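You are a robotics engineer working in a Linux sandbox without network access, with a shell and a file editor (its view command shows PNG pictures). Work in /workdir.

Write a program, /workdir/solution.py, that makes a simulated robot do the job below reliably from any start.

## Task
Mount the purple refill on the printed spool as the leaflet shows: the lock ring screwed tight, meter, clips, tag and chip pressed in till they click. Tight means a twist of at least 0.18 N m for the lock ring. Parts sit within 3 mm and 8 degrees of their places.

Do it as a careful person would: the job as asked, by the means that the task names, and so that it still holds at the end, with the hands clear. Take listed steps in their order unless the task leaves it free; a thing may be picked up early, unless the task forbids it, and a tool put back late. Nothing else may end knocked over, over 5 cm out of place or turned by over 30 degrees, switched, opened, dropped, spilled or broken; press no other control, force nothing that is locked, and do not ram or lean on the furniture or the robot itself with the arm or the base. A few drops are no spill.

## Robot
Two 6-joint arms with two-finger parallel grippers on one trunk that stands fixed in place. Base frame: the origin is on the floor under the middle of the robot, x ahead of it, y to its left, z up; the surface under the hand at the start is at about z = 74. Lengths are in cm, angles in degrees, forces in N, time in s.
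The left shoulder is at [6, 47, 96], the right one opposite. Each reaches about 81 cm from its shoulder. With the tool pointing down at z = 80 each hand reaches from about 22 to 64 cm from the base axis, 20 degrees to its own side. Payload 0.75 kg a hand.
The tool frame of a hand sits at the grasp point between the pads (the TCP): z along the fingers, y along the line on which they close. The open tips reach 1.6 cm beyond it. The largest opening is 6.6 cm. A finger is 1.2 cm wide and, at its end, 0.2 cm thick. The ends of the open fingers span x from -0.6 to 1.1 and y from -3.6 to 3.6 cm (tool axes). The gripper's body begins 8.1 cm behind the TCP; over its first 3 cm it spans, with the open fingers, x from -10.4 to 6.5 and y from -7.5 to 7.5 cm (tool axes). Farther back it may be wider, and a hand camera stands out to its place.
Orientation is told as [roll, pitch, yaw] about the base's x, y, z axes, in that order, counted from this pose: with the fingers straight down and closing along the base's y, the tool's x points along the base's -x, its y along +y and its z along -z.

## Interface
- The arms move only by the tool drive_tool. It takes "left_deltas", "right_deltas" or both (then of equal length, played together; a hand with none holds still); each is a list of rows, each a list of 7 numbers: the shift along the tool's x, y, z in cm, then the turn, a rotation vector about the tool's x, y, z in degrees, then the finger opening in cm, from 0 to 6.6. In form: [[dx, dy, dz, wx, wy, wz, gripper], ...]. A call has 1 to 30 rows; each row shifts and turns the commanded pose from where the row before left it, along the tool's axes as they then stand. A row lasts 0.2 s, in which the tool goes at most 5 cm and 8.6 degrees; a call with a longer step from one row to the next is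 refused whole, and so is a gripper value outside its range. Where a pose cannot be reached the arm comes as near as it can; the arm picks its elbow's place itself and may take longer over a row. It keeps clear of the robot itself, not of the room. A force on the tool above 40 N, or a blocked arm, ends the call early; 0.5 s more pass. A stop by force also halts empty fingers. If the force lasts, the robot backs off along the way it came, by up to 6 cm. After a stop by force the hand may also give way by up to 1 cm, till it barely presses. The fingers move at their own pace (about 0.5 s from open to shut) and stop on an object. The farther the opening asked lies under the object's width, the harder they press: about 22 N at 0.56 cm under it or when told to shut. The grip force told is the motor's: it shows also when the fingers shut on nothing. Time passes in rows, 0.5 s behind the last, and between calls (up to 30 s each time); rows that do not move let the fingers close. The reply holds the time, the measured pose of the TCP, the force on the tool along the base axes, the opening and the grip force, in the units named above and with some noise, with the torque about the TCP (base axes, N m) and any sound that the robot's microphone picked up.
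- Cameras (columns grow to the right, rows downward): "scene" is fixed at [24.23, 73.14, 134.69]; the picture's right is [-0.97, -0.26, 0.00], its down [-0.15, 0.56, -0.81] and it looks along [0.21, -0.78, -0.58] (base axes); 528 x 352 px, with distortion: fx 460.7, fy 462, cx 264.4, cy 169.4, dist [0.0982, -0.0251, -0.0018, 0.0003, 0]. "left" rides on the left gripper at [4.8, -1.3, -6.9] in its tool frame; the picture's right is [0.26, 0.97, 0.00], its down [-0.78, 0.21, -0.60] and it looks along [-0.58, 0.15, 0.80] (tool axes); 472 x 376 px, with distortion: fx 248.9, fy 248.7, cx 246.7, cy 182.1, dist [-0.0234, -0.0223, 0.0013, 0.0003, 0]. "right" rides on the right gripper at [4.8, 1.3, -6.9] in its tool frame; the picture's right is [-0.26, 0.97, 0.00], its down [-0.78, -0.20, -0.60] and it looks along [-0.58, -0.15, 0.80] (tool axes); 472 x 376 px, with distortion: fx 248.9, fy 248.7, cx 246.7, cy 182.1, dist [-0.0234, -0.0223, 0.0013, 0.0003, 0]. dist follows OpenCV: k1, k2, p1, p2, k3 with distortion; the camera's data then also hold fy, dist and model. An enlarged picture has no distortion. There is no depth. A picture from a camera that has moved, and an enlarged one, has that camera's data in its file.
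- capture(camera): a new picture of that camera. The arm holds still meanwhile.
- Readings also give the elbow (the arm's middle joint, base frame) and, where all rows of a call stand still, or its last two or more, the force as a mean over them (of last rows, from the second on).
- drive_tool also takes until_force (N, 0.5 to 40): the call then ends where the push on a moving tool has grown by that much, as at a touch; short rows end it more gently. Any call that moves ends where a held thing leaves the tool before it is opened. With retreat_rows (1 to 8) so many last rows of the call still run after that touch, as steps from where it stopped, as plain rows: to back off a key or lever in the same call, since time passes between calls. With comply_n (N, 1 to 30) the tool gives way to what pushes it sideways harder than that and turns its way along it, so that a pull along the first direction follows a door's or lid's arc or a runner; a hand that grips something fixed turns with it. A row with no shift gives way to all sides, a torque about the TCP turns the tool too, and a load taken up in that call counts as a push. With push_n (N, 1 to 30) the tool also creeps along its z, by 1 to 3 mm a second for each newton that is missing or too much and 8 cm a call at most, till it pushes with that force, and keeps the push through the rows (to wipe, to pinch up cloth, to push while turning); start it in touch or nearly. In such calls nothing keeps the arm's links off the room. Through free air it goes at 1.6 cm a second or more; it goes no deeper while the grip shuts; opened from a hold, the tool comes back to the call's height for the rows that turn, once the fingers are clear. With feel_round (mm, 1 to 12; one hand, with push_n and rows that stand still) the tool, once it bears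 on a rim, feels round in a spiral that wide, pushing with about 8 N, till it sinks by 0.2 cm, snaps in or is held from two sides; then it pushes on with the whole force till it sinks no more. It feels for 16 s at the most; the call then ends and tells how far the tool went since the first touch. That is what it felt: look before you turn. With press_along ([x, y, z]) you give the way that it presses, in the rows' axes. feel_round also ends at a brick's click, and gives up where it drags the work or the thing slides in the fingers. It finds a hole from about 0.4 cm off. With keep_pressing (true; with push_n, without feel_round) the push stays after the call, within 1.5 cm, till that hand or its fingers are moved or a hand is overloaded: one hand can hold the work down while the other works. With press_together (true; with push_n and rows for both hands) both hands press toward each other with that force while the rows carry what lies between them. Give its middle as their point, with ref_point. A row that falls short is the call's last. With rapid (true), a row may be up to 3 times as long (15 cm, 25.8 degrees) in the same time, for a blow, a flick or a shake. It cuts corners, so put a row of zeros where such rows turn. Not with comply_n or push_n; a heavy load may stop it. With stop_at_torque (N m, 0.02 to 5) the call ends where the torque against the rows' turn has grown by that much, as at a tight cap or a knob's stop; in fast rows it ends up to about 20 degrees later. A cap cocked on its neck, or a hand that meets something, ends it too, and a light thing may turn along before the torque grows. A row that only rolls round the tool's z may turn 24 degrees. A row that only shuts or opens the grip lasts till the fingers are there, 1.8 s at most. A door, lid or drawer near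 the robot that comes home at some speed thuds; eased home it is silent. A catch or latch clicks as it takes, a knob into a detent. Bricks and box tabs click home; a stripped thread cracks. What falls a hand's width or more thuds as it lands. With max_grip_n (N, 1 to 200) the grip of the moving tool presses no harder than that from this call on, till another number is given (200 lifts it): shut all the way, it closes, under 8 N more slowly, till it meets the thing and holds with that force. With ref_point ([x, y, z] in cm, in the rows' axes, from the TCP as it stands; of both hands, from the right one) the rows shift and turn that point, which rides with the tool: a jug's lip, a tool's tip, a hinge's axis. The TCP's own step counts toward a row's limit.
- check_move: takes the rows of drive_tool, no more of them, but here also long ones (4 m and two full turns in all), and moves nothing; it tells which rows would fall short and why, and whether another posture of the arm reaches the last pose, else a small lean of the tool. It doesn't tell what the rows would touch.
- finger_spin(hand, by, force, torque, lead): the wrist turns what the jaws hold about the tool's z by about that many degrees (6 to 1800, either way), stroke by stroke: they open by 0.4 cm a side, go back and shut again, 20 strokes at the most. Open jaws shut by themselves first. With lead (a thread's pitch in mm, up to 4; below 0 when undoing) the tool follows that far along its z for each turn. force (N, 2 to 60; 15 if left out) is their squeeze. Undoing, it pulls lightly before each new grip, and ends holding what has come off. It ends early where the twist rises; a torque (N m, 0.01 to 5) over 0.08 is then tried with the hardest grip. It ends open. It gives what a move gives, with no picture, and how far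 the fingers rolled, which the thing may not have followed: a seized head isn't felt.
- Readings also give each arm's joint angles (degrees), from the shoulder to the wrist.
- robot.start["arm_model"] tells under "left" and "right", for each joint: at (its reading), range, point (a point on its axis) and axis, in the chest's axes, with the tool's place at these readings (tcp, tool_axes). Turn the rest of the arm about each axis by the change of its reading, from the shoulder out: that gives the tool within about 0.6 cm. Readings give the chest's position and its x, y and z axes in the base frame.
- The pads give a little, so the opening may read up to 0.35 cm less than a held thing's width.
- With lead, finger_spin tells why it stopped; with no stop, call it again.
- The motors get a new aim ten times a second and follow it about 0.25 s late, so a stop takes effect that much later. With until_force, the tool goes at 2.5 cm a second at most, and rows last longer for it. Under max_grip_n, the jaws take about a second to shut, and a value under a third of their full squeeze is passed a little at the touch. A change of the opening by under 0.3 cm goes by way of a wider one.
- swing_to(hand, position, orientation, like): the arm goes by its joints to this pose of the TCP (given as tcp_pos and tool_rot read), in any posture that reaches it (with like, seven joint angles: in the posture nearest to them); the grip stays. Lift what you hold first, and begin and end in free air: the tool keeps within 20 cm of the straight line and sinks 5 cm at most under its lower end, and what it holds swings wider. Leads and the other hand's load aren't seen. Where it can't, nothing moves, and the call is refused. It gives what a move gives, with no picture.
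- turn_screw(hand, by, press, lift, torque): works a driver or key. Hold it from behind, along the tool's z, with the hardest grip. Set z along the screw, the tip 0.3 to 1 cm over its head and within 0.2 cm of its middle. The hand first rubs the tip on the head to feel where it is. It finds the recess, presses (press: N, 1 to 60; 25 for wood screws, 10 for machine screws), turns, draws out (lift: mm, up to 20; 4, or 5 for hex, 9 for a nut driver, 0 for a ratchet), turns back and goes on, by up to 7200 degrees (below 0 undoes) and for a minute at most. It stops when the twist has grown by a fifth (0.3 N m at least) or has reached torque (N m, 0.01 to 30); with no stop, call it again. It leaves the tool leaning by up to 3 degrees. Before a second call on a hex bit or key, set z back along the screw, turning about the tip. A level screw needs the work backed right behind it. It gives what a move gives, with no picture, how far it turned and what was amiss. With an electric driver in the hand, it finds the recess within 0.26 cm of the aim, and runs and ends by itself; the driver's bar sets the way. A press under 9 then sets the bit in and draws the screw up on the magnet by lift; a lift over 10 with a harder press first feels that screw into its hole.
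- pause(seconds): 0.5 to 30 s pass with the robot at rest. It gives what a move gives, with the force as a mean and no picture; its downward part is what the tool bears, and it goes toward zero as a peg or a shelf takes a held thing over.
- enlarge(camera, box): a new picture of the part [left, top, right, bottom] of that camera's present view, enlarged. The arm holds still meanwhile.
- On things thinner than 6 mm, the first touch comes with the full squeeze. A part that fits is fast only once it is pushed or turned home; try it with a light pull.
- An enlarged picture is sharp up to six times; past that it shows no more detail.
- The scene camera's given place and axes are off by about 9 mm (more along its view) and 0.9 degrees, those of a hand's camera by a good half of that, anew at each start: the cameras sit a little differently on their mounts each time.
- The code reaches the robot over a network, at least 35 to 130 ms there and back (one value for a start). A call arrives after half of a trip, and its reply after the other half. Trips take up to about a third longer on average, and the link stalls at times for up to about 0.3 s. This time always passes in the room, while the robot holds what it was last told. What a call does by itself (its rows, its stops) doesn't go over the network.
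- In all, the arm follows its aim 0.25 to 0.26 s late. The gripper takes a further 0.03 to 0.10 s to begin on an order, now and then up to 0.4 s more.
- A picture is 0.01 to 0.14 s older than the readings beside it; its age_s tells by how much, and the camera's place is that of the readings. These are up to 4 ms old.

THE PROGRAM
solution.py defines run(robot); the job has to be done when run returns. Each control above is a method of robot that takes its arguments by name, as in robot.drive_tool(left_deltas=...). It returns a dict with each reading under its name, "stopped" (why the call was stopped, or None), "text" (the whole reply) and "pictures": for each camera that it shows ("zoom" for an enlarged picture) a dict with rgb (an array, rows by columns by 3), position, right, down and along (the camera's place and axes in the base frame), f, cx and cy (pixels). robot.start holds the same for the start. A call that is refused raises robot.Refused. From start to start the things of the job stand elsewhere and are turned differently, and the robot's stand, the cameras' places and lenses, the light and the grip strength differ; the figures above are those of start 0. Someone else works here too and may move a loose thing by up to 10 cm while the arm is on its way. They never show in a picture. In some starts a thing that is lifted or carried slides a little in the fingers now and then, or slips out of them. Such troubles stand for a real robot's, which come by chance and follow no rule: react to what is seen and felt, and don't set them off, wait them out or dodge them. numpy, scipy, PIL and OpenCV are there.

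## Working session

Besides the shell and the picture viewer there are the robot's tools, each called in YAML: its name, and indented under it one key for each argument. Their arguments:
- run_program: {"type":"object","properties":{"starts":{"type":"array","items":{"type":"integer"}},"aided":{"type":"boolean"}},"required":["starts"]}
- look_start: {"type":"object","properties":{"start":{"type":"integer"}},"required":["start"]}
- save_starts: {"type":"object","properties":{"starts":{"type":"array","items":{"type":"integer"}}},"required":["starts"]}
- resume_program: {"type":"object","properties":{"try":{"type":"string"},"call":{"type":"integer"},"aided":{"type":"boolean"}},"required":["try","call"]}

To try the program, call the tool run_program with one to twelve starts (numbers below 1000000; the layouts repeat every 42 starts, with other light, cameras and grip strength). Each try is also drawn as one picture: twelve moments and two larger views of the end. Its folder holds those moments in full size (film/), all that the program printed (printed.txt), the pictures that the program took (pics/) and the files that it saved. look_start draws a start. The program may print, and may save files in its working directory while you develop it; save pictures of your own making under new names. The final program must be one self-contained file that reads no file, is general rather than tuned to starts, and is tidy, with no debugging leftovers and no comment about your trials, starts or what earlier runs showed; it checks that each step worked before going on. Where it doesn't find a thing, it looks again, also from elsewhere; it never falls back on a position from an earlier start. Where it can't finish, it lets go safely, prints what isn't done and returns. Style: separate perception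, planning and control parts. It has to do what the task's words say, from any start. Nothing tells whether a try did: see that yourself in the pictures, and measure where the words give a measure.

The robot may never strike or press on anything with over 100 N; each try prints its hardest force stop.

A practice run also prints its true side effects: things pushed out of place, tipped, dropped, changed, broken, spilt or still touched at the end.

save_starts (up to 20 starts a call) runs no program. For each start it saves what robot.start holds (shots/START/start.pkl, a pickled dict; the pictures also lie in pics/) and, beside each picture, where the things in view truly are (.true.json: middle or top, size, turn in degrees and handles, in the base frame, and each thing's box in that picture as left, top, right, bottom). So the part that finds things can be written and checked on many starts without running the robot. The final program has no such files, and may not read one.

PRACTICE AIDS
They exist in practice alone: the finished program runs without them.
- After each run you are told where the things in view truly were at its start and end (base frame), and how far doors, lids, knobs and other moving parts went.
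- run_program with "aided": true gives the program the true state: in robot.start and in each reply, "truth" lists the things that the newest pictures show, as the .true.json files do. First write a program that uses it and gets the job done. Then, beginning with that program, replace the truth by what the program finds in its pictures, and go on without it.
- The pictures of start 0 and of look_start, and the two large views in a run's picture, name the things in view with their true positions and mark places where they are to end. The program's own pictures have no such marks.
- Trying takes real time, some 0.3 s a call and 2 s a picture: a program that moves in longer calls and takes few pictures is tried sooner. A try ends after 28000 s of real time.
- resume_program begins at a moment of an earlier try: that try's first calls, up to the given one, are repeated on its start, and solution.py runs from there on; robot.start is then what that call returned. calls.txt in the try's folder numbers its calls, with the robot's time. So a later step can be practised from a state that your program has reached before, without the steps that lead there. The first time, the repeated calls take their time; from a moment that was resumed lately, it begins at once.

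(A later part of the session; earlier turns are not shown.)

```bash
cd /workdir && cat src/80_job.py src/50_arm.py
```

```text
# ======================================================================
# Control: looking over the table, and calibrating the arms.
# ======================================================================

class Scout:
    """Finds things with the cameras of both hands."""

    # x, y, height over the table, heading, tilt
    STATIONS = {"left": ((29, 10, 29, -10, -8), (42, 12, 28, -10, 12), (42, 36, 29, -10, 12), (28, 36, 30, -10, -8)),
                "right": ((29, -12, 29, 10, -8), (42, -12, 28, 10, 12))}
    DETOURS = (np.eye(4), shift(2, 6, -3) @ turn("z", 35), shift(2, -6, -3) @ turn("z", -35))
    # distance from the shoulder, swing round it, height over the table, heading
    POSTURES = ((40, 0, 30, 0), (50, -12, 18, 50), (54, 0, 16, 100), (50, 12, 18, -50), (40, 16, 20, -30),
                (30, 0, 28, 0), (40, -16, 20, 30), (46, 0, 22, -90))

    def __init__(self, hands, layout):
        self.hands, self.layout = hands, layout
        self.calibrated = False

    def overviews(self, detour):
        """Go from station to station, giving the hand and its picture at each."""
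        for hand in self.hands:
            self.clear_for(hand)
            for x, y, height, heading, tilt in self.STATIONS[hand.arm.hand]:
                hand.arm.grip = WIDE_OPEN
                station = shift(x, y, self.layout.table + height) @ detour @ tool_down(heading, tilt)
                hand.travel(drawn_in(hand.arm, station))
                yield hand, hand.arm.photograph()

    def clear_for(self, hand):
        for other in self.hands:
            if other is not hand:
                other.park()

    def survey(self, things, with_mat=False):
        """Find these things, wherever they are on the table; looks again from elsewhere for those that hide."""
        missing, cells = list(things), False
        for detour in self.DETOURS:
            for hand, picture in self.overviews(detour):
                cells = cells | mat_in(picture, self.layout.table)
                for thing in list(missing):
                    if self.identify(hand, picture, thing, missing):
                        missing.remove(thing)
                if not missing and not with_mat:
                    return
            if with_mat:
                self.layout.set_mat(cells)
            if not missing:
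                return
        raise Trouble("found no " + ", ".join(thing.part.name for thing in missing))

    def identify(self, hand, overview, thing, missing):
        """Look closely wherever the overview shows the thing's mark; returns whether it is there."""
        part, foot = thing.part, self.layout.table + thing.level
        lost = missing + self.layout.spool * any(other in missing for other in self.layout.spool)
        known = [other for other in self.layout.things if other not in lost]
        for spot in spots_of(overview.behind(known), part.mark, foot)[:3]:
            picture = hand.arm.photograph(spot, part.radius + 1.5).behind(known)
            fit = self.recognise(picture, part, spot, foot, 0 if thing.place is None else yaw_of(thing.place))
            if fit.support > (0.6 if thing.level == 0 else 0.5) and fit.coverage > 0.55:
                if part not in LOOK_ALIKE or self.recognise(picture, LOOK_ALIKE[part], spot, foot).support < fit.support:
                    self.layout.move(thing, stood_up(picture, part, fit.place, foot))
                    return True
        return False

    def recognise(self, picture, part, spot, foot, yaw=0):
        guess = upright(*picture.ground(picture.project(spot), foot + part.mark.height)[:2], foot, yaw)
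        if self.calibrated:
            return find_upright(picture, part, guess, foot, 1.0, 180)
        return find_free(picture, part, guess, 1.0, 180)

    def calibrate(self):
        """Calibrate both arms by sighting the two plates from many postures."""
        plates = [thing for thing in self.layout.spool + self.layout.loose if thing.part in (HUB, FLANGE)]
        self.survey(plates)
        calibration = Calibration([hand.arm for hand in self.hands])
        for hand in self.hands:
            self.clear_for(hand)
            for count, tool in enumerate(self.postures(hand.arm, plates)):
                hand.arm.grip = 3.0 if count % 2 else WIDE_OPEN
                hand.travel(tool)
                if count < 4:
                    self.sight_fingers(calibration, hand.arm)
                for plate in plates:
                    self.sight_plate(calibration, hand, plate, 3 if count else 5)
                calibration.solve()
                self.layout.table = calibration.table
                for plate in calibration.landmarks:
                    plate.place = calibration.place_of(plate)
            if not calibration.is_sound(hand.arm):
                raise Trouble(f"the sightings of the {hand.arm.hand} camera do not agree")
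        self.calibrated = True

    def postures(self, arm, plates):
        middle = min((plate.place[:3, 3] for plate in plates), key=lambda p: np.linalg.norm(p - arm.chain.shoulder))
        ahead = outward(arm, middle)
        for distance, swing, height, heading in self.POSTURES:
            x, y, _ = arm.chain.shoulder + apply(turn("z", ahead + swing), [distance, 0, 0])
            tool = arm.aimed(shift(max(x, 26), y, self.layout.table + height) @ tool_down(ahead + heading), middle)
            if np.isfinite(strain(arm, tool[None]) + self.layout.crowding(arm, shift(z=-4) @ tool[None], WIDE_OPEN)):
                yield tool

    def sight_fingers(self, calibration, arm):
        mount, support = fit_mount(arm, arm.photograph(apply(arm.tool, TIP), arm.opening / 2 + 1))
        if support > 0.75:
            calibration.add_mount(arm, mount)
            calibration.solve()

    def sight_plate(self, calibration, hand, plate, reach):
        if view_of(self.layout, hand.arm, hand.arm.tool, plate) > 0.55:
            picture = hand.picture_of(plate, reach)
            fit = find_free(picture, plate.part, plate.place, reach, 15)
            if fit.support > 0.65 and fit.coverage > 0.55:
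                calibration.add_sighting(picture, plate, fit.place)


# ======================================================================
# Control: the job, step by step.
# ======================================================================

class Job:
    ATTEMPTS = 6

    def __init__(self, robot):
        self.robot, self.layout = robot, Layout()
        self.arms = [Arm(robot, hand) for hand in HANDS]
        self.hands = {arm: Hand(arm, self.layout) for arm in self.arms}
        self.scout = Scout(list(self.hands.values()), self.layout)
        self.surveyed = False

    def steps(self):
        yield "the calibration", self.scout.calibrate, ()
        yield "the hub", self.stand_hub, ()
        for seat in SEATS:
            yield f"the {seat.part.name}", self.mount, (seat,)
            if seat.part is RING:
                yield "screwing the lock ring tight", self.tighten, ()

    def run(self):
        steps = list(self.steps())
        while steps and self.succeeds(*steps[0]):
            print(f"Done: {steps.pop(0)[0]}.")
        self.succeeds("clearing the hands", self.clear_hands, ())
        print("Not done: " + ", ".join(name for name, _, _ in steps) + "." if steps else "The refill is mounted.")

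    def succeeds(self, name, step, arguments):
        """Try a step until it works; after any trouble the hands are freed and everything is looked for anew."""
        for _ in range(self.ATTEMPTS):
            try:
                self.free_hands()
                step(*arguments)
                return True
            except (Trouble, self.robot.Refused) as trouble:
                print(f"Trouble with {name}: {trouble}.")
                self.surveyed = False
        return False

    def free_hands(self):
        """Set down what a hand still holds."""
        for arm, hand in self.hands.items():
            if hand.held in self.layout.spool[1:]:
                hand.release()
            elif hand.held:
                place = choose_rest(self.layout, arm, hand.held)
                hand.put_down(place) if place is not None else hand.release()

    def clear_hands(self):
        for arm, hand in self.hands.items():
            arm.grip = WIDE_OPEN
            hand.park()

    def survey(self):
        if not self.surveyed:
            layout = self.layout
            self.scout.survey([layout.mounted(HUB, COIL, FLANGE)] + sorted(layout.loose, key=lambda t: -t.part.radius),
                              with_mat=not len(layout.spots))
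            if len(layout.spool) > 1:
                self.spool_hand().inspect_spool(180)
            self.surveyed = True

    def hand_for(self, arm):
        self.scout.clear_for(self.hands[arm])
        return self.hands[arm]

    def spool_hand(self):
        return self.hand_for(min(self.arms, key=lambda arm: np.linalg.norm(self.layout.hub.middle - arm.chain.shoulder)))

    def feasible(self, thing, plan):
        """The best transfer that `plan` makes with a planner, and that the robot can carry out."""
        for _ in range(12):
            transfer = plan(Planner(self.layout, self.arms, thing))
            if transfer is None:
                break
            arm = self.hand_for(transfer.arm).arm
            tools = [place @ transfer.grasp for place in (thing.place, transfer.goal)]
            barred = [(arm, tool, np.inf) for tool in tools if not arm.can_reach(tool)]
            if not barred:
                return transfer
            self.layout.shunned += barred
        raise Trouble(f"there is no way to take the {thing.part.name}")

    def shift_thing(self, thing, transfer):
        hand = self.hands[transfer.arm]
        hand.take(thing, transfer)
        hand.put_down(transfer.goal)

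    def hand_over(self, thing, goals, rise, steepest):
        """Pass a thing on until a hand can bring it to one of the goals; returns that last transfer."""
        for _ in range(3):
            transfer = self.feasible(thing, lambda planner: planner.plan(goals, rise, steepest))
            if transfer.final:
                return transfer
            self.shift_thing(thing, transfer)
        raise Trouble(f"no hand can bring the {thing.part.name} to its place")

    def stand_hub(self):
        """Stand the hub where a hand can work on it from straight above."""
        self.survey()
        layout, hub = self.layout, self.layout.hub
        layout.site = site = choose_site(layout, self.arms)
        if np.hypot(*(hub.place[:2, 3] - site)) < 0.1:
            return
        worker = min(self.arms, key=lambda arm: np.hypot(*(site - arm.chain.shoulder[:2])))
        for thing in layout.in_the_way(site):
            onward = {arm: 0 if arm is worker else 3 for arm in self.arms}
            self.shift_thing(thing, self.feasible(thing, lambda planner: planner.relay(onward)[0]))
        goals = [upright(*site, layout.table, yaw) for yaw in range(0, 360, 30)]
        self.shift_thing(hub, self.hand_over(hub, goals, 4, 55))

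    def mount(self, seat):
        self.survey()
        layout, base = self.layout, self.layout.mounted(seat.base)
        layout.site = layout.hub.place[:2, 3]
        goals = [base.place @ pose_on_base for pose_on_base in seat.poses()]
        thing = min((thing for thing in layout.loose if thing.part is seat.part), key=lambda t: gap(t.place, goals[0]))
        transfer = self.hand_over(thing, [shift(z=seat.end) @ goal for goal in goals], seat.entry - seat.end + 3, 26)
        hand, pose_on_base = self.hands[transfer.arm], inverse(base.place) @ shift(z=-seat.end) @ transfer.goal
        hand.take(thing, transfer)
        hand.mount(seat, base, pose_on_base)
        self.confirm(hand, thing, seat, base, pose_on_base)

    def confirm(self, hand, thing, seat, base, pose_on_base):
        """Make sure that a part sits where it was put, and count it to the spool."""
        layout = self.layout
        if thing.part is RING:
            pose_on_base = shift(z=0.85) @ pose_on_base
        thing.place, thing.level = base.place @ pose_on_base, base.level + pose_on_base[2, 3]
        layout.loose.remove(thing)
        layout.spool.append(thing)
        try:
            hand.inspect_spool()
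            thing.place = hand.check_seat(thing, base.place @ pose_on_base, 0.5 if thing.part is RING else 0.3)
        except Trouble:
            if not seat.clicks:
                layout.spool.remove(thing)
                layout.loose.append(thing)
                thing.level = 0.0
                raise

    def tighten(self):
        self.survey()
        ring, flange = self.layout.mounted(RING), self.layout.mounted(FLANGE)
        hand = self.spool_hand()
        for _ in range(8):
            tight = hand.turn_ring(ring)
            height, yaw = ring.place[2, 3], yaw_of(ring.place)
            hand.inspect_spool(180)
            ring.place = hand.check_seat(ring, upright(*flange.place[:2, 3], height, yaw), 0.5)
            ring.level = ring.place[2, 3] - self.layout.table
            if tight:
                return
        raise Trouble("the lock ring does not get tight")


def run(robot):
    Job(robot).run()


# ======================================================================
# Control: one arm with its hand and camera.
# ======================================================================

def to_rows(path):
    """The steps along a path of tool poses, as the robot takes them."""
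    return np.array([to_twist(inverse(a) @ b) for a, b in zip(path, path[1:])]) * np.r_[1, 1, 1, [180 / np.pi] * 3]


class Arm:
    """Drives the true tool pose, which is the read one with the calibration's corrections."""

    DEAD_BAND = np.radians([0.12, 0.55, 0.3, 0, 0, 0])
    NOTICEABLE = np.radians([0.04, 0.12, 0.15, 0.1, 0.1, 0.1])

    def __init__(self, robot, hand):
        self.robot, self.hand = robot, hand
        self.chain = Chain(robot.start, hand)
        self.lens = robot.start["pictures"][hand]
        self.told_mount = inverse(self.chain.rest_tool) @ camera_pose(self.lens)
        self.correct(np.zeros(15))
        self.joints, self.aim, self.lag = self.chain.rest.copy(), self.chain.rest.copy(), np.zeros(6)
        self.grip, self.clicks = WIDE_OPEN, 0
        self.read(robot.start)

    def correct(self, corrections):
        """Take on joint offsets (6), a shift of the fingers (3) and a twist of the camera's mount (6)."""
        self.corrections = np.array(corrections)
        self.offsets, self.finger_shift = corrections[:6], shift(*corrections[6:9])
        self.mount = self.told_mount @ from_twist(corrections[9:])

    def true_tool(self, joints):
        return self.chain.forward(joints + self.offsets) @ self.finger_shift

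    def joints_for(self, tool):
        return self.chain.posture(tool @ inverse(self.finger_shift)) - self.offsets

    @property
    def tool(self):
        return self.true_tool(self.joints)

    def read(self, reply):
        roll, pitch, yaw = reply[f"{self.hand}_tool_rot"]
        told = upright(*reply[f"{self.hand}_tcp_pos"], yaw) @ turn("y", pitch) @ turn("x", roll) @ turn("y", 180)
        self.joints = self.chain.solve(told, np.radians(reply[f"{self.hand}_joint angles"])[Chain.JOINTS])
        self.opening = reply[f"{self.hand}_opening"]
        self.twist = reply[f"{self.hand}_torque"][2]
        self.squeeze = reply[f"{self.hand}_gripper_force"]

    def call(self, control, **arguments):
        """Use one of the robot's controls, and listen for a click."""
        reply = getattr(self.robot, control)(**arguments)
        self.clicks += "snap" in str(reply.get("heard"))
        return reply

    def deltas(self, rows):
        return {f"{self.hand}_deltas": [[*map(float, row), float(self.grip)] for row in rows]}

    def drive(self, rows, **options):
        """Play rows of six numbers with the present grip; returns why they were stopped, if they were."""
        for first in range(0, len(rows), 30):
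            reply = self.call("drive_tool", **self.deltas(rows[first:first + 30]), **options)
            self.read(reply)
            if reply["stopped"]:
                return reply["stopped"]
        return None

    def can_reach(self, tool):
        """Whether the robot finds that it can take this tool pose without meeting itself."""
        rows = self.rows(self.aim, self.joints_for(tool), 4.0)
        rows = to_rows(self.chain.path(self.aim, self.joints_for(tool), min(len(rows), 30)))
        return f"row {len(rows)}:" not in self.call("check_move", **self.deltas(rows))["text"]

    def rows(self, first, last, pace):
        """Rows that lead the commanded pose from one joint aim to another."""
        steps = to_rows(self.chain.path(first, last, 8)).reshape(8, 2, 3)
        shifts, turns = np.linalg.norm(steps, axis=2).max(0) * 8
        return to_rows(self.chain.path(first, last, int(max(shifts / pace, turns / min(7.5, 2.5 * pace + 1))) + 1))

    def between(self, start, end, count):
        return self.chain.path(self.joints_for(start), self.joints_for(end), count, start, end)

    def move(self, goal, pace=4.0, eager=1.0):
        """One move toward the goal. It first takes up this share of the slack that friction leaves in the joints."""
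        change = self.joints_for(goal) - self.joints
        slack = np.clip(np.abs(change) / self.NOTICEABLE, 0, 1) * (np.sign(change) * self.DEAD_BAND - self.lag)
        taut = self.aim + eager * slack
        return self.steer([taut, taut + change] if eager else [taut + change], pace)

    def steer(self, aims, pace=4.0):
        """Lead the command through these joint aims, keeping track of what friction holds back."""
        before, rows = self.joints, [self.rows(a, b, pace) for a, b in zip([self.aim, *aims], aims)]
        stopped = self.drive(np.concatenate(rows))
        moved = self.joints - before
        lag = np.clip(self.lag + aims[-1] - self.aim - moved, -self.DEAD_BAND, self.DEAD_BAND)
        self.lag = np.where(np.abs(moved) > np.radians(0.15), np.sign(moved) * self.DEAD_BAND, lag)
        self.aim = self.joints + self.lag if stopped else aims[-1]
        return stopped

    def feel_round(self, width, push):
        """Let the robot feel downward for a hole."""
        down = [float(value) for value in -self.tool[2, :3]]
        stopped = self.drive(np.zeros((2, 6)), push_n=push, feel_round=width, press_along=down)
        self.aim, self.lag = self.joints, np.zeros(6)
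        return stopped

    def trim(self, point, step):
        """Shift a point near the fingers sideways and turn it (x, y, yaw) by the wrist, whose joints hardly stick."""
        tool, jacobian = self.chain.forward(self.joints + self.offsets, True)
        sideways = (jacobian[:3] + np.cross(jacobian[3:].T, point - tool[:3, 3]).T)[:2]
        effect, scale = np.r_[sideways, jacobian[5:]][:, 3:], np.array([1, 1, 10])
        turns = np.linalg.lstsq(np.r_[effect * scale[:, None], np.eye(3)], np.r_[step * scale, 0, 0, 0], rcond=None)[0]
        return self.steer([self.aim + np.r_[0, 0, 0, turns]], 0.5)

    def lean(self, force, rest, pace=0.3):
        """Press straight down with this force, by aiming past the resting aim as far as the joints give."""
        give = self.chain.give(self.joints, [0, 0, -force])
        return self.steer([rest + give], pace)

    def set_grip(self, opening):
        self.grip = opening
        self.drive([np.zeros(6)])

    def photograph(self, point=None, radius=None):
        """An enlarged picture of the ball of this radius around a point, or else of the whole view."""
        height, width = self.lens["rgb"].shape[:2]
        half = middle = np.array([width, height]) / 2
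        if point is not None:
            x, y, depth = apply(inverse(self.tool @ self.mount), point)
            slant = 1 + (x * x + y * y) / depth ** 2
            half = half * np.clip(self.lens["f"] * radius * slant / depth / half[1], 1 / 6, 1)
            middle = np.array([x, y]) / depth * self.lens["f"] + [self.lens["cx"], self.lens["cy"]]
            middle = np.clip(middle, half, np.array([width, height]) - half)
        box = [float(value) for value in np.r_[middle - half, middle + half]]
        return Picture(self.call("enlarge", camera=self.hand, box=box)["pictures"]["zoom"], self)

    def sight(self, rise=17):
        """The camera's frame on the hand, turned so that its z axis passes above the fingers."""
        return self.mount @ turn("x", rise)

    def viewpoint(self, point, distance, axes):
        """The tool pose with these axes that has the point in sight at this distance."""
        return pose(axes[:3, :3], point - axes[:3, :3] @ apply(self.sight(), [0, 0, distance]))

    def aimed(self, tool, point):
        """The tool pose turned on the spot, as little as needed, to have the point in sight."""
        for _ in range(6):
            sight = tool @ self.sight()
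            way = point - sight[:3, 3]
            tool = displaced(tool, np.r_[0, 0, 0, np.cross(sight[:3, 2], way / np.linalg.norm(way))])
        return tool
```

```bash
cd /workdir && cat src/40_planning.py src/27_finding.py
```

```text
# ======================================================================
# Planning: where the spool is put together, which hand takes a part how,
# from where it looks, and on what way it goes.
# ======================================================================

def hand_points(opening, camera):
    """Points on the outside of the hand, in the tool's frame: (fingers, body and camera)."""
    fingers = [[x, side * (opening / 2 + y), TIP[2] - back]
               for back in (0, 0.8, 1.6, 2.5, 3.5, 5, 7) for side in (-1, 1)
               for x, y in ((-0.3 - 0.35 * back, 0.1 * back), (0.7 + 0.23 * back, 0.15 + 0.36 * back),
                            (-0.3 - 0.1 * back, 0.15 + 0.36 * back), (0.7 + 0.23 * back, 0))]
    body = [[x, y, -8.1] for x in np.linspace(-10.4, 6.5, 7) for y in np.linspace(-7.5, 7.5, 6)]
    body += [[x, y, z] for x in (-10.4, 6.5) for y in (-7.5, 0, 7.5) for z in (-11, -16)]
    lens = apply(camera, [[x, y, z] for x in (-2, 0, 2) for y in (-2, 2) for z in (0, -2.3)])
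    return np.array(fingers), np.r_[body, lens]


def moved_points(poses, points):
    return np.einsum("nij,mj->nmi", poses[:, :3, :3], points) + poses[:, None, :3, 3]


def strain(arm, tools):
    """How awkward these tool poses are for the arm: 0 for easy, infinite for out of reach."""
    wrist = tools[:, :3, 3] - Chain.WRIST * tools[:, :3, 2] - arm.chain.shoulder
    span = np.linalg.norm(wrist, axis=1)
    azimuth = np.arctan2(wrist[:, 1], wrist[:, 0])
    slope = np.arcsin(wrist[:, 2] / span) - np.arccos(np.clip(span / FULL_SPAN, 0, 1))
    forearm = np.c_[np.cos(slope) * np.cos(azimuth), np.cos(slope) * np.sin(azimuth), np.sin(slope)]
    hinge = np.cross(forearm, tools[:, :3, 2])
    hinge /= np.linalg.norm(hinge, axis=1)[:, None]
    bend = np.degrees(np.arccos((forearm * tools[:, :3, 2]).sum(1)))
    roll = np.degrees(np.arccos(np.clip((hinge * tools[:, :3, 1]).sum(1), -1, 1)))
    level = hinge[:, 1] * np.cos(azimuth) - hinge[:, 0] * np.sin(azimuth)
    possible = (span < FULL_SPAN - 1.6) & (span > 22) & (bend > 14) & (bend < 116) & (roll < 160) & (level > 0.2)
    cost = (np.maximum(span - 52, 0) / 4) ** 2 + (roll / 150) ** 4 + (np.maximum(32 - bend, 0) / 8) ** 2
    return np.where(possible, cost, np.inf)


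def drawn_in(arm, tool):
    """The tool pose, drawn level toward the shoulder if the arm is too short for it."""
    wrist = arm.chain.to_wrist(tool)
    share = np.sqrt((FULL_SPAN - 1.5) ** 2 - wrist[2] ** 2) / np.hypot(*wrist[:2])
    return shift(*wrist[:2] * min(share - 1, 0)) @ tool


def outward(arm, point):
    """The heading from the shoulder to a point."""
    return np.degrees(np.arctan2(*(point - arm.chain.shoulder)[1::-1]))


class Layout:
    """What is known of the table: the parts, the spool made of them, the mat, and the leaflet behind it."""

    def __init__(self):
        self.table = TABLE
        self.hub = Thing(HUB)
        self.spool, self.loose = [self.hub], [Thing(seat.part) for seat in SEATS]
        self.site, self.shunned = None, []
        self.spots, self.room = np.zeros((0, 2)), np.zeros(0)
        self.far_edge = [0], [NEAREST_LEAFLET]

    @property
    def things(self):
        return [thing for thing in self.spool + self.loose if thing.place is not None]

    def mounted(self, *parts):
        """The last of these parts that went on the spool."""
        return [thing for thing in self.spool if thing.part in parts][-1]

    def move(self, thing, place):
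        """Note a thing's place; all that is on the spool moves with its large parts."""
        if thing in self.spool[:3] and thing.place is not None:
            change = place @ inverse(thing.place)
            for other in self.spool:
                other.place = change @ other.place
        thing.place = place

    def set_mat(self, cells):
        mat = whole_mat(cells)
        room = cv2.distanceTransform(mat, cv2.DIST_L2, 5)[::4, ::4] * CELL
        self.spots, self.room = GRID[::4, ::4][room > 0], room[room > 0]
        columns = np.flatnonzero(mat.any(0))[16:-16]
        self.far_edge = GRID[0, columns, 1], (GRID[..., 0] * mat).max(0)[columns]

    def clearance(self, points, without=()):
        """The distance from each point to the nearest part, the leaflet or the robot's trunk."""
        x, y, z = np.moveaxis(points, -1, 0)
        distance = np.minimum(x - TRUNK_FRONT, np.interp(y, *self.far_edge) + LEAFLET_SLOPE * (z - self.table) - x)
        for thing in self.things:
            if thing not in without:
                local = apply(inverse(thing.place), points)
                radius = np.hypot(local[..., 0], local[..., 1])
                for _, outer, foot, top in thing.part.body:
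                    beyond = np.maximum(local[..., 2] - top, foot - local[..., 2])
                    distance = np.minimum(distance, np.maximum(radius - outer, beyond))
        return distance

    def crowding(self, arm, tools, opening, held=None):
        """How near the hand comes to things at these poses: 0 for well clear, infinite for touching."""
        fingers, body = (moved_points(tools, points) for points in hand_points(opening, arm.mount))
        room = np.minimum(self.clearance(body).min(1), body[..., 2].min(1) - self.table) - 0.5
        room = np.minimum(room, 4 * self.clearance(fingers, [held]).min(1))
        cost = np.where(room > 0.2, (np.maximum(2 - room, 0)) ** 2, np.inf)
        for owner, tool, penalty in self.shunned:
            if owner is arm:
                cost[np.abs((tools - tool) * [5, 5, 5, 1]).max((1, 2)) < 1] += penalty
        return cost

    def free_spots(self, thing):
        """Spots on the mat where this thing can be set down, and how much room there is to spare."""
        room = self.room + 1
        for other in self.things:
            if other is not thing:
                room = np.minimum(room, np.hypot(*(self.spots - other.place[:2, 3]).T) - other.part.radius)
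        if thing is not self.hub and self.site is not None:
            room = np.minimum(room, np.hypot(*(self.spots - self.site).T) - PLATE_RADIUS - 1.5)
        spare = room - thing.part.radius
        return self.spots[spare > 1.2], spare[spare > 1.2]

    def in_the_way(self, site):
        return [thing for thing in self.loose
                if np.hypot(*(thing.place[:2, 3] - site)) < PLATE_RADIUS + thing.part.radius + 1.5]


def choose_site(layout, arms):
    """Where the spool is best put together: in easy reach, with little to clear away or to pass from hand to hand."""
    sites = np.r_[[layout.hub.place[:2, 3]], layout.spots[layout.room > PLATE_RADIUS + 0.3]]
    reaches = np.array([np.hypot(*(sites - arm.chain.shoulder[:2]).T) for arm in arms])
    cost = (np.maximum(reaches.min(0) - 46, 0) / 5) ** 2 + 100 * (reaches.min(0) > 55)
    cost += (np.maximum(37 - sites[:, 0], 0) / 2) ** 2 + 2 * (np.arange(len(sites)) > 0)
    cost += np.maximum(sites[:, 0] + 10 - np.interp(sites[:, 1], *layout.far_edge), 0) ** 2
    for thing in layout.loose:
        radius = thing.part.radius
        apart = np.hypot(*(sites - thing.place[:2, 3]).T) - PLATE_RADIUS - radius
        cost += np.where(apart < 1.5, 1.5 + 0.2 * radius ** 2, 0.3 * np.maximum(3.5 - apart, 0))
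        takers = np.array([np.hypot(*(thing.middle - arm.chain.shoulder)[:2]) < 63 for arm in arms])
        cost += ~((reaches < 60) & takers[:, None]).any(0) * (0.5 + 0.2 * radius)
    return sites[cost.argmin()]


def opening_for(grip):
    return min(grip.width + 1.3, WIDE_OPEN)


def grasp_pose(part, grip, heading, tilt):
    """The tool's pose in the part's frame; a tilted finger keeps its lower corner at the grip's height."""
    forward = min(part.height - grip.height, 1.2) / 2 * np.tan(np.radians(tilt))
    tips = shift(forward, grip.offset, grip.height + 0.5 * abs(np.sin(np.radians(tilt))))
    return turn("z", heading) @ tips @ tool_down(0, tilt) @ shift(*-TIP)


@dataclass
class Transfer:
    """One hand's way of taking a thing and bringing it to a place."""
    arm: "Arm"
    grip: Grip
    grasp: np.ndarray
    goal: np.ndarray
    final: bool = True


class Planner:
    """Weighs all grasps of one thing, for both hands."""

    TILTS = (0, 10, -10, 18, -18, 26, -26, 33, -33, 40, 47, 54)
    RELAY_COST = 5.0

    def __init__(self, layout, arms, thing):
        self.layout, self.arms, self.thing = layout, arms, thing
        choices = [(grip, heading, tilt) for grip in thing.part.grips for heading in grip.headings
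                   for tilt in self.TILTS if abs(tilt) <= grip.steepest]
        self.grips = [grip for grip, _, _ in choices]
        self.tilts = np.array([tilt for _, _, tilt in choices])
        self.slant = (self.tilts / 18) ** 2 + 0.3 * (self.tilts < 0)
        self.grasps = np.array([grasp_pose(thing.part, *choice) for choice in choices])
        self.picking = {arm: self.cost(arm, thing.place) + self.slant for arm in arms}

    def reaching(self, arm, place, rise=4):
        tools = place @ self.grasps
        return np.maximum(strain(arm, tools), 0.5 * strain(arm, shift(z=rise) @ tools))

    def cost(self, arm, place, rise=4):
        cost = self.reaching(arm, place, rise)
        for grip in self.thing.part.grips:
            chosen = np.isfinite(cost) & [other is grip for other in self.grips]
            if chosen.any():
                cost[chosen] += self.layout.crowding(arm, place @ self.grasps[chosen], opening_for(grip), self.thing)
        return cost

    def plan(self, goals, rise, steepest):
        """The next transfer toward one of the goals: straight there, or to a spot where it is taken anew."""
        best, least, onward = None, np.inf, {}
        for arm in self.arms:
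            costs = np.array([self.cost(arm, goal, rise) for goal in goals])
            onward[arm] = np.where(np.abs(self.tilts) <= steepest, costs.min(0) + self.slant, np.inf)
            total = self.picking[arm] + onward[arm]
            k = total.argmin()
            if total[k] < least:
                best, least = Transfer(arm, self.grips[k], self.grasps[k], goals[costs[:, k].argmin()]), total[k]
        if least > self.RELAY_COST:
            relay, cost = self.relay(onward)
            if cost + self.RELAY_COST < least:
                return relay
        return best

    def relay(self, onward):
        """The best transfer to a free spot from which the hands go on at these costs, and the cost of it all."""
        spots, spare = self.layout.free_spots(self.thing)
        symmetry = self.thing.part.symmetry
        places = [(upright(*spot, self.layout.table, yaw), np.maximum(3 - room, 0))
                  for spot, room in zip(spots, spare) if not (spot % (2 if len(spots) < 600 else 3)).any()
                  for yaw in range(0, symmetry or 1, 90 if symmetry > 180 else 30)]

        def both_legs(place, narrow, weigh):
            costs = {arm: weigh(arm, place) for arm in self.arms}
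            arm = min(self.arms, key=lambda arm: (self.picking[arm] + costs[arm]).min())
            first = self.picking[arm] + costs[arm]
            second = min((onward[other] + costs[other] + self.slant).min() for other in self.arms)
            k = first.argmin()
            cost = first[k] + second + narrow + gap(place, self.thing.place) / 30
            return Transfer(arm, self.grips[k], self.grasps[k], place, False), cost

        places.sort(key=lambda entry: both_legs(*entry, self.reaching)[1])
        options = [both_legs(*entry, self.cost) for entry in places[:60]]
        return min([(None, np.inf)] + options, key=lambda option: option[1])


def view_of(layout, arm, tool, thing):
    """The share of a thing's edges that the hand's camera would see from this tool pose."""
    picture = Picture(arm.lens, arm)
    picture.joints = arm.joints_for(tool)
    return coverage(picture.behind([other for other in layout.things if other is not thing]), thing.part, thing.place)


def choose_view(layout, arm, thing, heading=None):
    """A tool pose from which the camera sees a thing well, looking along about this heading; None if there is none."""
    ahead = outward(arm, thing.middle)
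    heading = ahead if heading is None else heading
    options = [(side, tilt, extra) for side in (heading, heading + 45, heading - 45, ahead)
               for tilt in (0, 10, 20, 30, 40) for extra in (0, 4, 9)]
    tools = np.array([arm.viewpoint(thing.middle, 15 + thing.part.radius + extra, tool_down(side, tilt))
                      for side, tilt, extra in options])
    cost = strain(arm, tools) + layout.crowding(arm, shift(z=-1.5) @ tools, arm.grip)
    cost += [abs(wrap(side - heading)) / 90 + (tilt / 20) ** 2 + extra / 9 for side, tilt, extra in options]
    for k in np.argsort(cost)[:20]:
        cost[k] -= 100 + 6 * view_of(layout, arm, tools[k], thing) if np.isfinite(cost[k]) else 0
    return tools[cost.argmin()] if np.isfinite(cost.min()) else None


def choose_peek(layout, arm, hover, held, base):
    """A tool pose beside the hovering one from which the camera sees the base past the held thing."""
    hold, place = inverse(arm.tool) @ held.place, held.place
    tools = np.array([shift(*step[:2]) @ hover for step in np.r_[arc(5, 0, count=8), arc(9, 0, count=12)]])
    cost = strain(arm, tools) / 20 + layout.crowding(arm, tools, arm.opening, held)
    for k in np.flatnonzero(np.isfinite(cost)):
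        held.place = tools[k] @ hold
        cost[k] += gap(tools[k], arm.tool) / 200 - view_of(layout, arm, tools[k], base)
    held.place = place
    return tools[cost.argmin()] if np.isfinite(cost.min()) else hover


def way(layout, arm, goal, held=None):
    """Tool poses that lead to the goal with hand and load clear of things. A load is kept as low as can be."""
    start, count = arm.tool, 24
    points = np.concatenate(hand_points(max(arm.opening, arm.grip), arm.mount))
    lowest = min(start[2, 3], goal[2, 3])
    if held:
        radius = held.part.radius
        foot = np.concatenate([arc(share * radius, 0, count=16)[:, :3] for share in (0.1, 0.6, 1)])
        points = np.r_[points, apply(inverse(start) @ held.place, foot)]
    elif gap(start, goal) > 8:
        lowest = max(lowest, layout.table + HUB_HEIGHT + 4)
    line, levels = arm.between(start, goal, count), lowest + np.arange(16)
    paths = np.array([[drawn_in(arm, shift(z=level - tool[2, 3]) @ tool) for tool in line] for level in levels])
    swept = moved_points(paths.reshape(-1, 4, 4), points)
    room = np.minimum(layout.clearance(swept, [held]).min(1), swept[..., 2].min(1) - layout.table)
    needed = np.minimum(room, 1.4).reshape(len(levels), -1).round(1).argmax(0)
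    level = needed.max()
    if not held:
        return [drawn_in(arm, shift(z=max(levels[level] - end[2, 3], 0)) @ end) for end in (start, goal)] + [goal]
    splits = [(needed[:k + 1].max(), k, needed[k:].max()) for k in range(count + 1)]
    first, k, second = min(splits, key=lambda split: split[0] * split[1] + split[2] * (count - split[1]))
    if abs(first - second) < 3:
        return [paths[level, 0], paths[level, -1], goal]
    return [paths[first, 0], paths[first, k], paths[second, k], paths[second, -1], goal]


def choose_rest(layout, arm, held):
    """The nearest free place where the hand can set down what it holds; None if there is none."""
    spots, _ = layout.free_spots(held)
    places = np.array([upright(*spot, layout.table, yaw_of(held.place)) for spot in spots]).reshape(-1, 4, 4)
    tools = places @ inverse(held.place) @ arm.tool
    cost = strain(arm, tools) + layout.crowding(arm, tools, WIDE_OPEN, held)
    cost += np.hypot(*(spots - held.place[:2, 3]).T) / 5
    return places[cost.argmin()] if np.isfinite(cost).any() else None


# ======================================================================
# Perception: finding the parts and the mat.
# ======================================================================

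CELL = 0.25
GRID = np.dstack(np.meshgrid(np.arange(14, 78, CELL), np.arange(-42, 64, CELL), indexing="ij"))


def from_above(picture, height):
    """The picture's logarithmic colours laid out on the grid at this height, and which cells it shows."""
    points = apply(inverse(picture.camera), np.dstack([GRID, np.full(GRID.shape[:2], height)]))
    pixels = picture.pixels(points)
    colours = np.log(cv2.GaussianBlur(picture.rgb, (0, 0), 0.8) + 10)
    laid = cv2.remap(colours, pixels.astype(np.float32), None, cv2.INTER_LINEAR, borderMode=cv2.BORDER_REPLICATE)
    return cv2.GaussianBlur(laid, (0, 0), 0.8), picture.holds(pixels)


def on_circle(image, radius):
    """For each cell, the values on a circle round it, sorted."""
    steps = np.round(arc(radius / CELL, 0, count=12)[:, :2]).astype(int)
    return np.sort([np.roll(image, step, (0, 1)) for step in steps], 0)


def spots_of(picture, mark, foot):
    """The points that show this mark on a part with its foot at this height, the clearest first."""
    laid, shown = from_above(picture, foot + mark.height)
    image = mark.colour(laid)
    contrast = np.where(shown, on_circle(image, mark.rich)[3] - on_circle(image, mark.poor)[10], 0)
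    peaks = (contrast > mark.contrast) & (contrast == cv2.dilate(contrast, np.ones((13, 13))))
    points = np.c_[GRID[peaks], np.full(peaks.sum(), foot + mark.height)][np.argsort(-contrast[peaks])]
    return points[~picture.hides(apply(inverse(picture.camera), points))]


def mat_in(picture, table):
    """The cells in which the picture shows the green of the mat."""
    laid, shown = from_above(picture, table)
    return shown & (laid[..., 1] - np.maximum(laid[..., 0], laid[..., 2]) > 0.15)


def whole_mat(cells):
    """The convex patch round the largest piece of these cells."""
    cells = cv2.morphologyEx(cells.astype(np.uint8), cv2.MORPH_OPEN, np.ones((3, 3)))
    outlines = cv2.findContours(cells, cv2.RETR_EXTERNAL, cv2.CHAIN_APPROX_SIMPLE)[0]
    return cv2.fillConvexPoly(np.zeros_like(cells), cv2.convexHull(max(outlines, key=cv2.contourArea)), 1)


def doubt(part, across, height, lean, yaw):
    """How far a fit may move a part from its guess; a round part keeps its yaw."""
    return [across, across, height, lean, lean, yaw if part.symmetry else 0.01]


def yaw_turns(part, swing, step=5):
    swing = min(swing, part.symmetry / 2) // step * step
    return [turn("z", yaw) for yaw in np.arange(-swing, swing + 1, step)]


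def stood_up(picture, part, place, foot):
    """The upright pose with its foot at this height that shows in the picture where this one does."""
    top = picture.ground(picture.project(apply(place, [0, 0, part.mark.height])), foot + part.mark.height)
    return upright(*top[:2], foot, yaw_of(place))


def find_upright(picture, part, guess, foot, reach, swing):
    """Fit a part that stands at a known height, within this distance and yaw of the guess."""
    place = upright(*guess[:2, 3], foot, yaw_of(guess))
    scales = (0.92, 0.96, 1, 1.04, 1.08) if reach > 2 else (1,)
    place = stood_up(picture, part, search(picture, part, place, reach, yaw_turns(part, swing), scales), foot)
    place = stood_up(picture, part, search(picture, part, place, 0.3, yaw_turns(part, 4, 2)), foot)
    return refine(picture, part, place, doubt(part, 0.5, 0.2, 0.5, 5))


def find_free(picture, part, guess, reach, swing):
    """Fit a part whose height and lean are in doubt as well."""
    place = search(picture, part, guess, reach, yaw_turns(part, swing))
    place = search(picture, part, place, reach, yaw_turns(part, 6, 3), np.arange(0.88, 1.13, 0.03))
    return refine(picture, part, place, doubt(part, 1, 1, 5, 5))


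def find_held(picture, part, tool, hold):
    """Fit a part in the fingers. It keeps its hold unless it has clearly slid or swung there."""
    shape, spread, fine = against_anything(part), doubt(part, 0.1, 0.1, 2, 2), (0.1, 0.05, 0.05)
    best = refine(picture, shape, tool @ hold, spread, fine)
    needed = max(best.support + 0.15, 0.45)
    for swing in range(-24, 25, 4) if best.support < 0.75 else ():
        swung = tool @ shift(*TIP) @ turn("y", swing) @ shift(*-TIP) @ hold
        slides = [inverse(swung) @ shift(z=-drop) @ swung for drop in np.arange(-0.5, 1.1, 0.1)]
        guess = search(picture, shape, swung, 0.08 * part.radius, slides)
        fit = refine(picture, shape, guess, spread, (0.05 * part.radius,) + fine)
        if fit.support - abs(swing) / 150 > needed:
            best, needed = fit, fit.support - abs(swing) / 150
    return best
```

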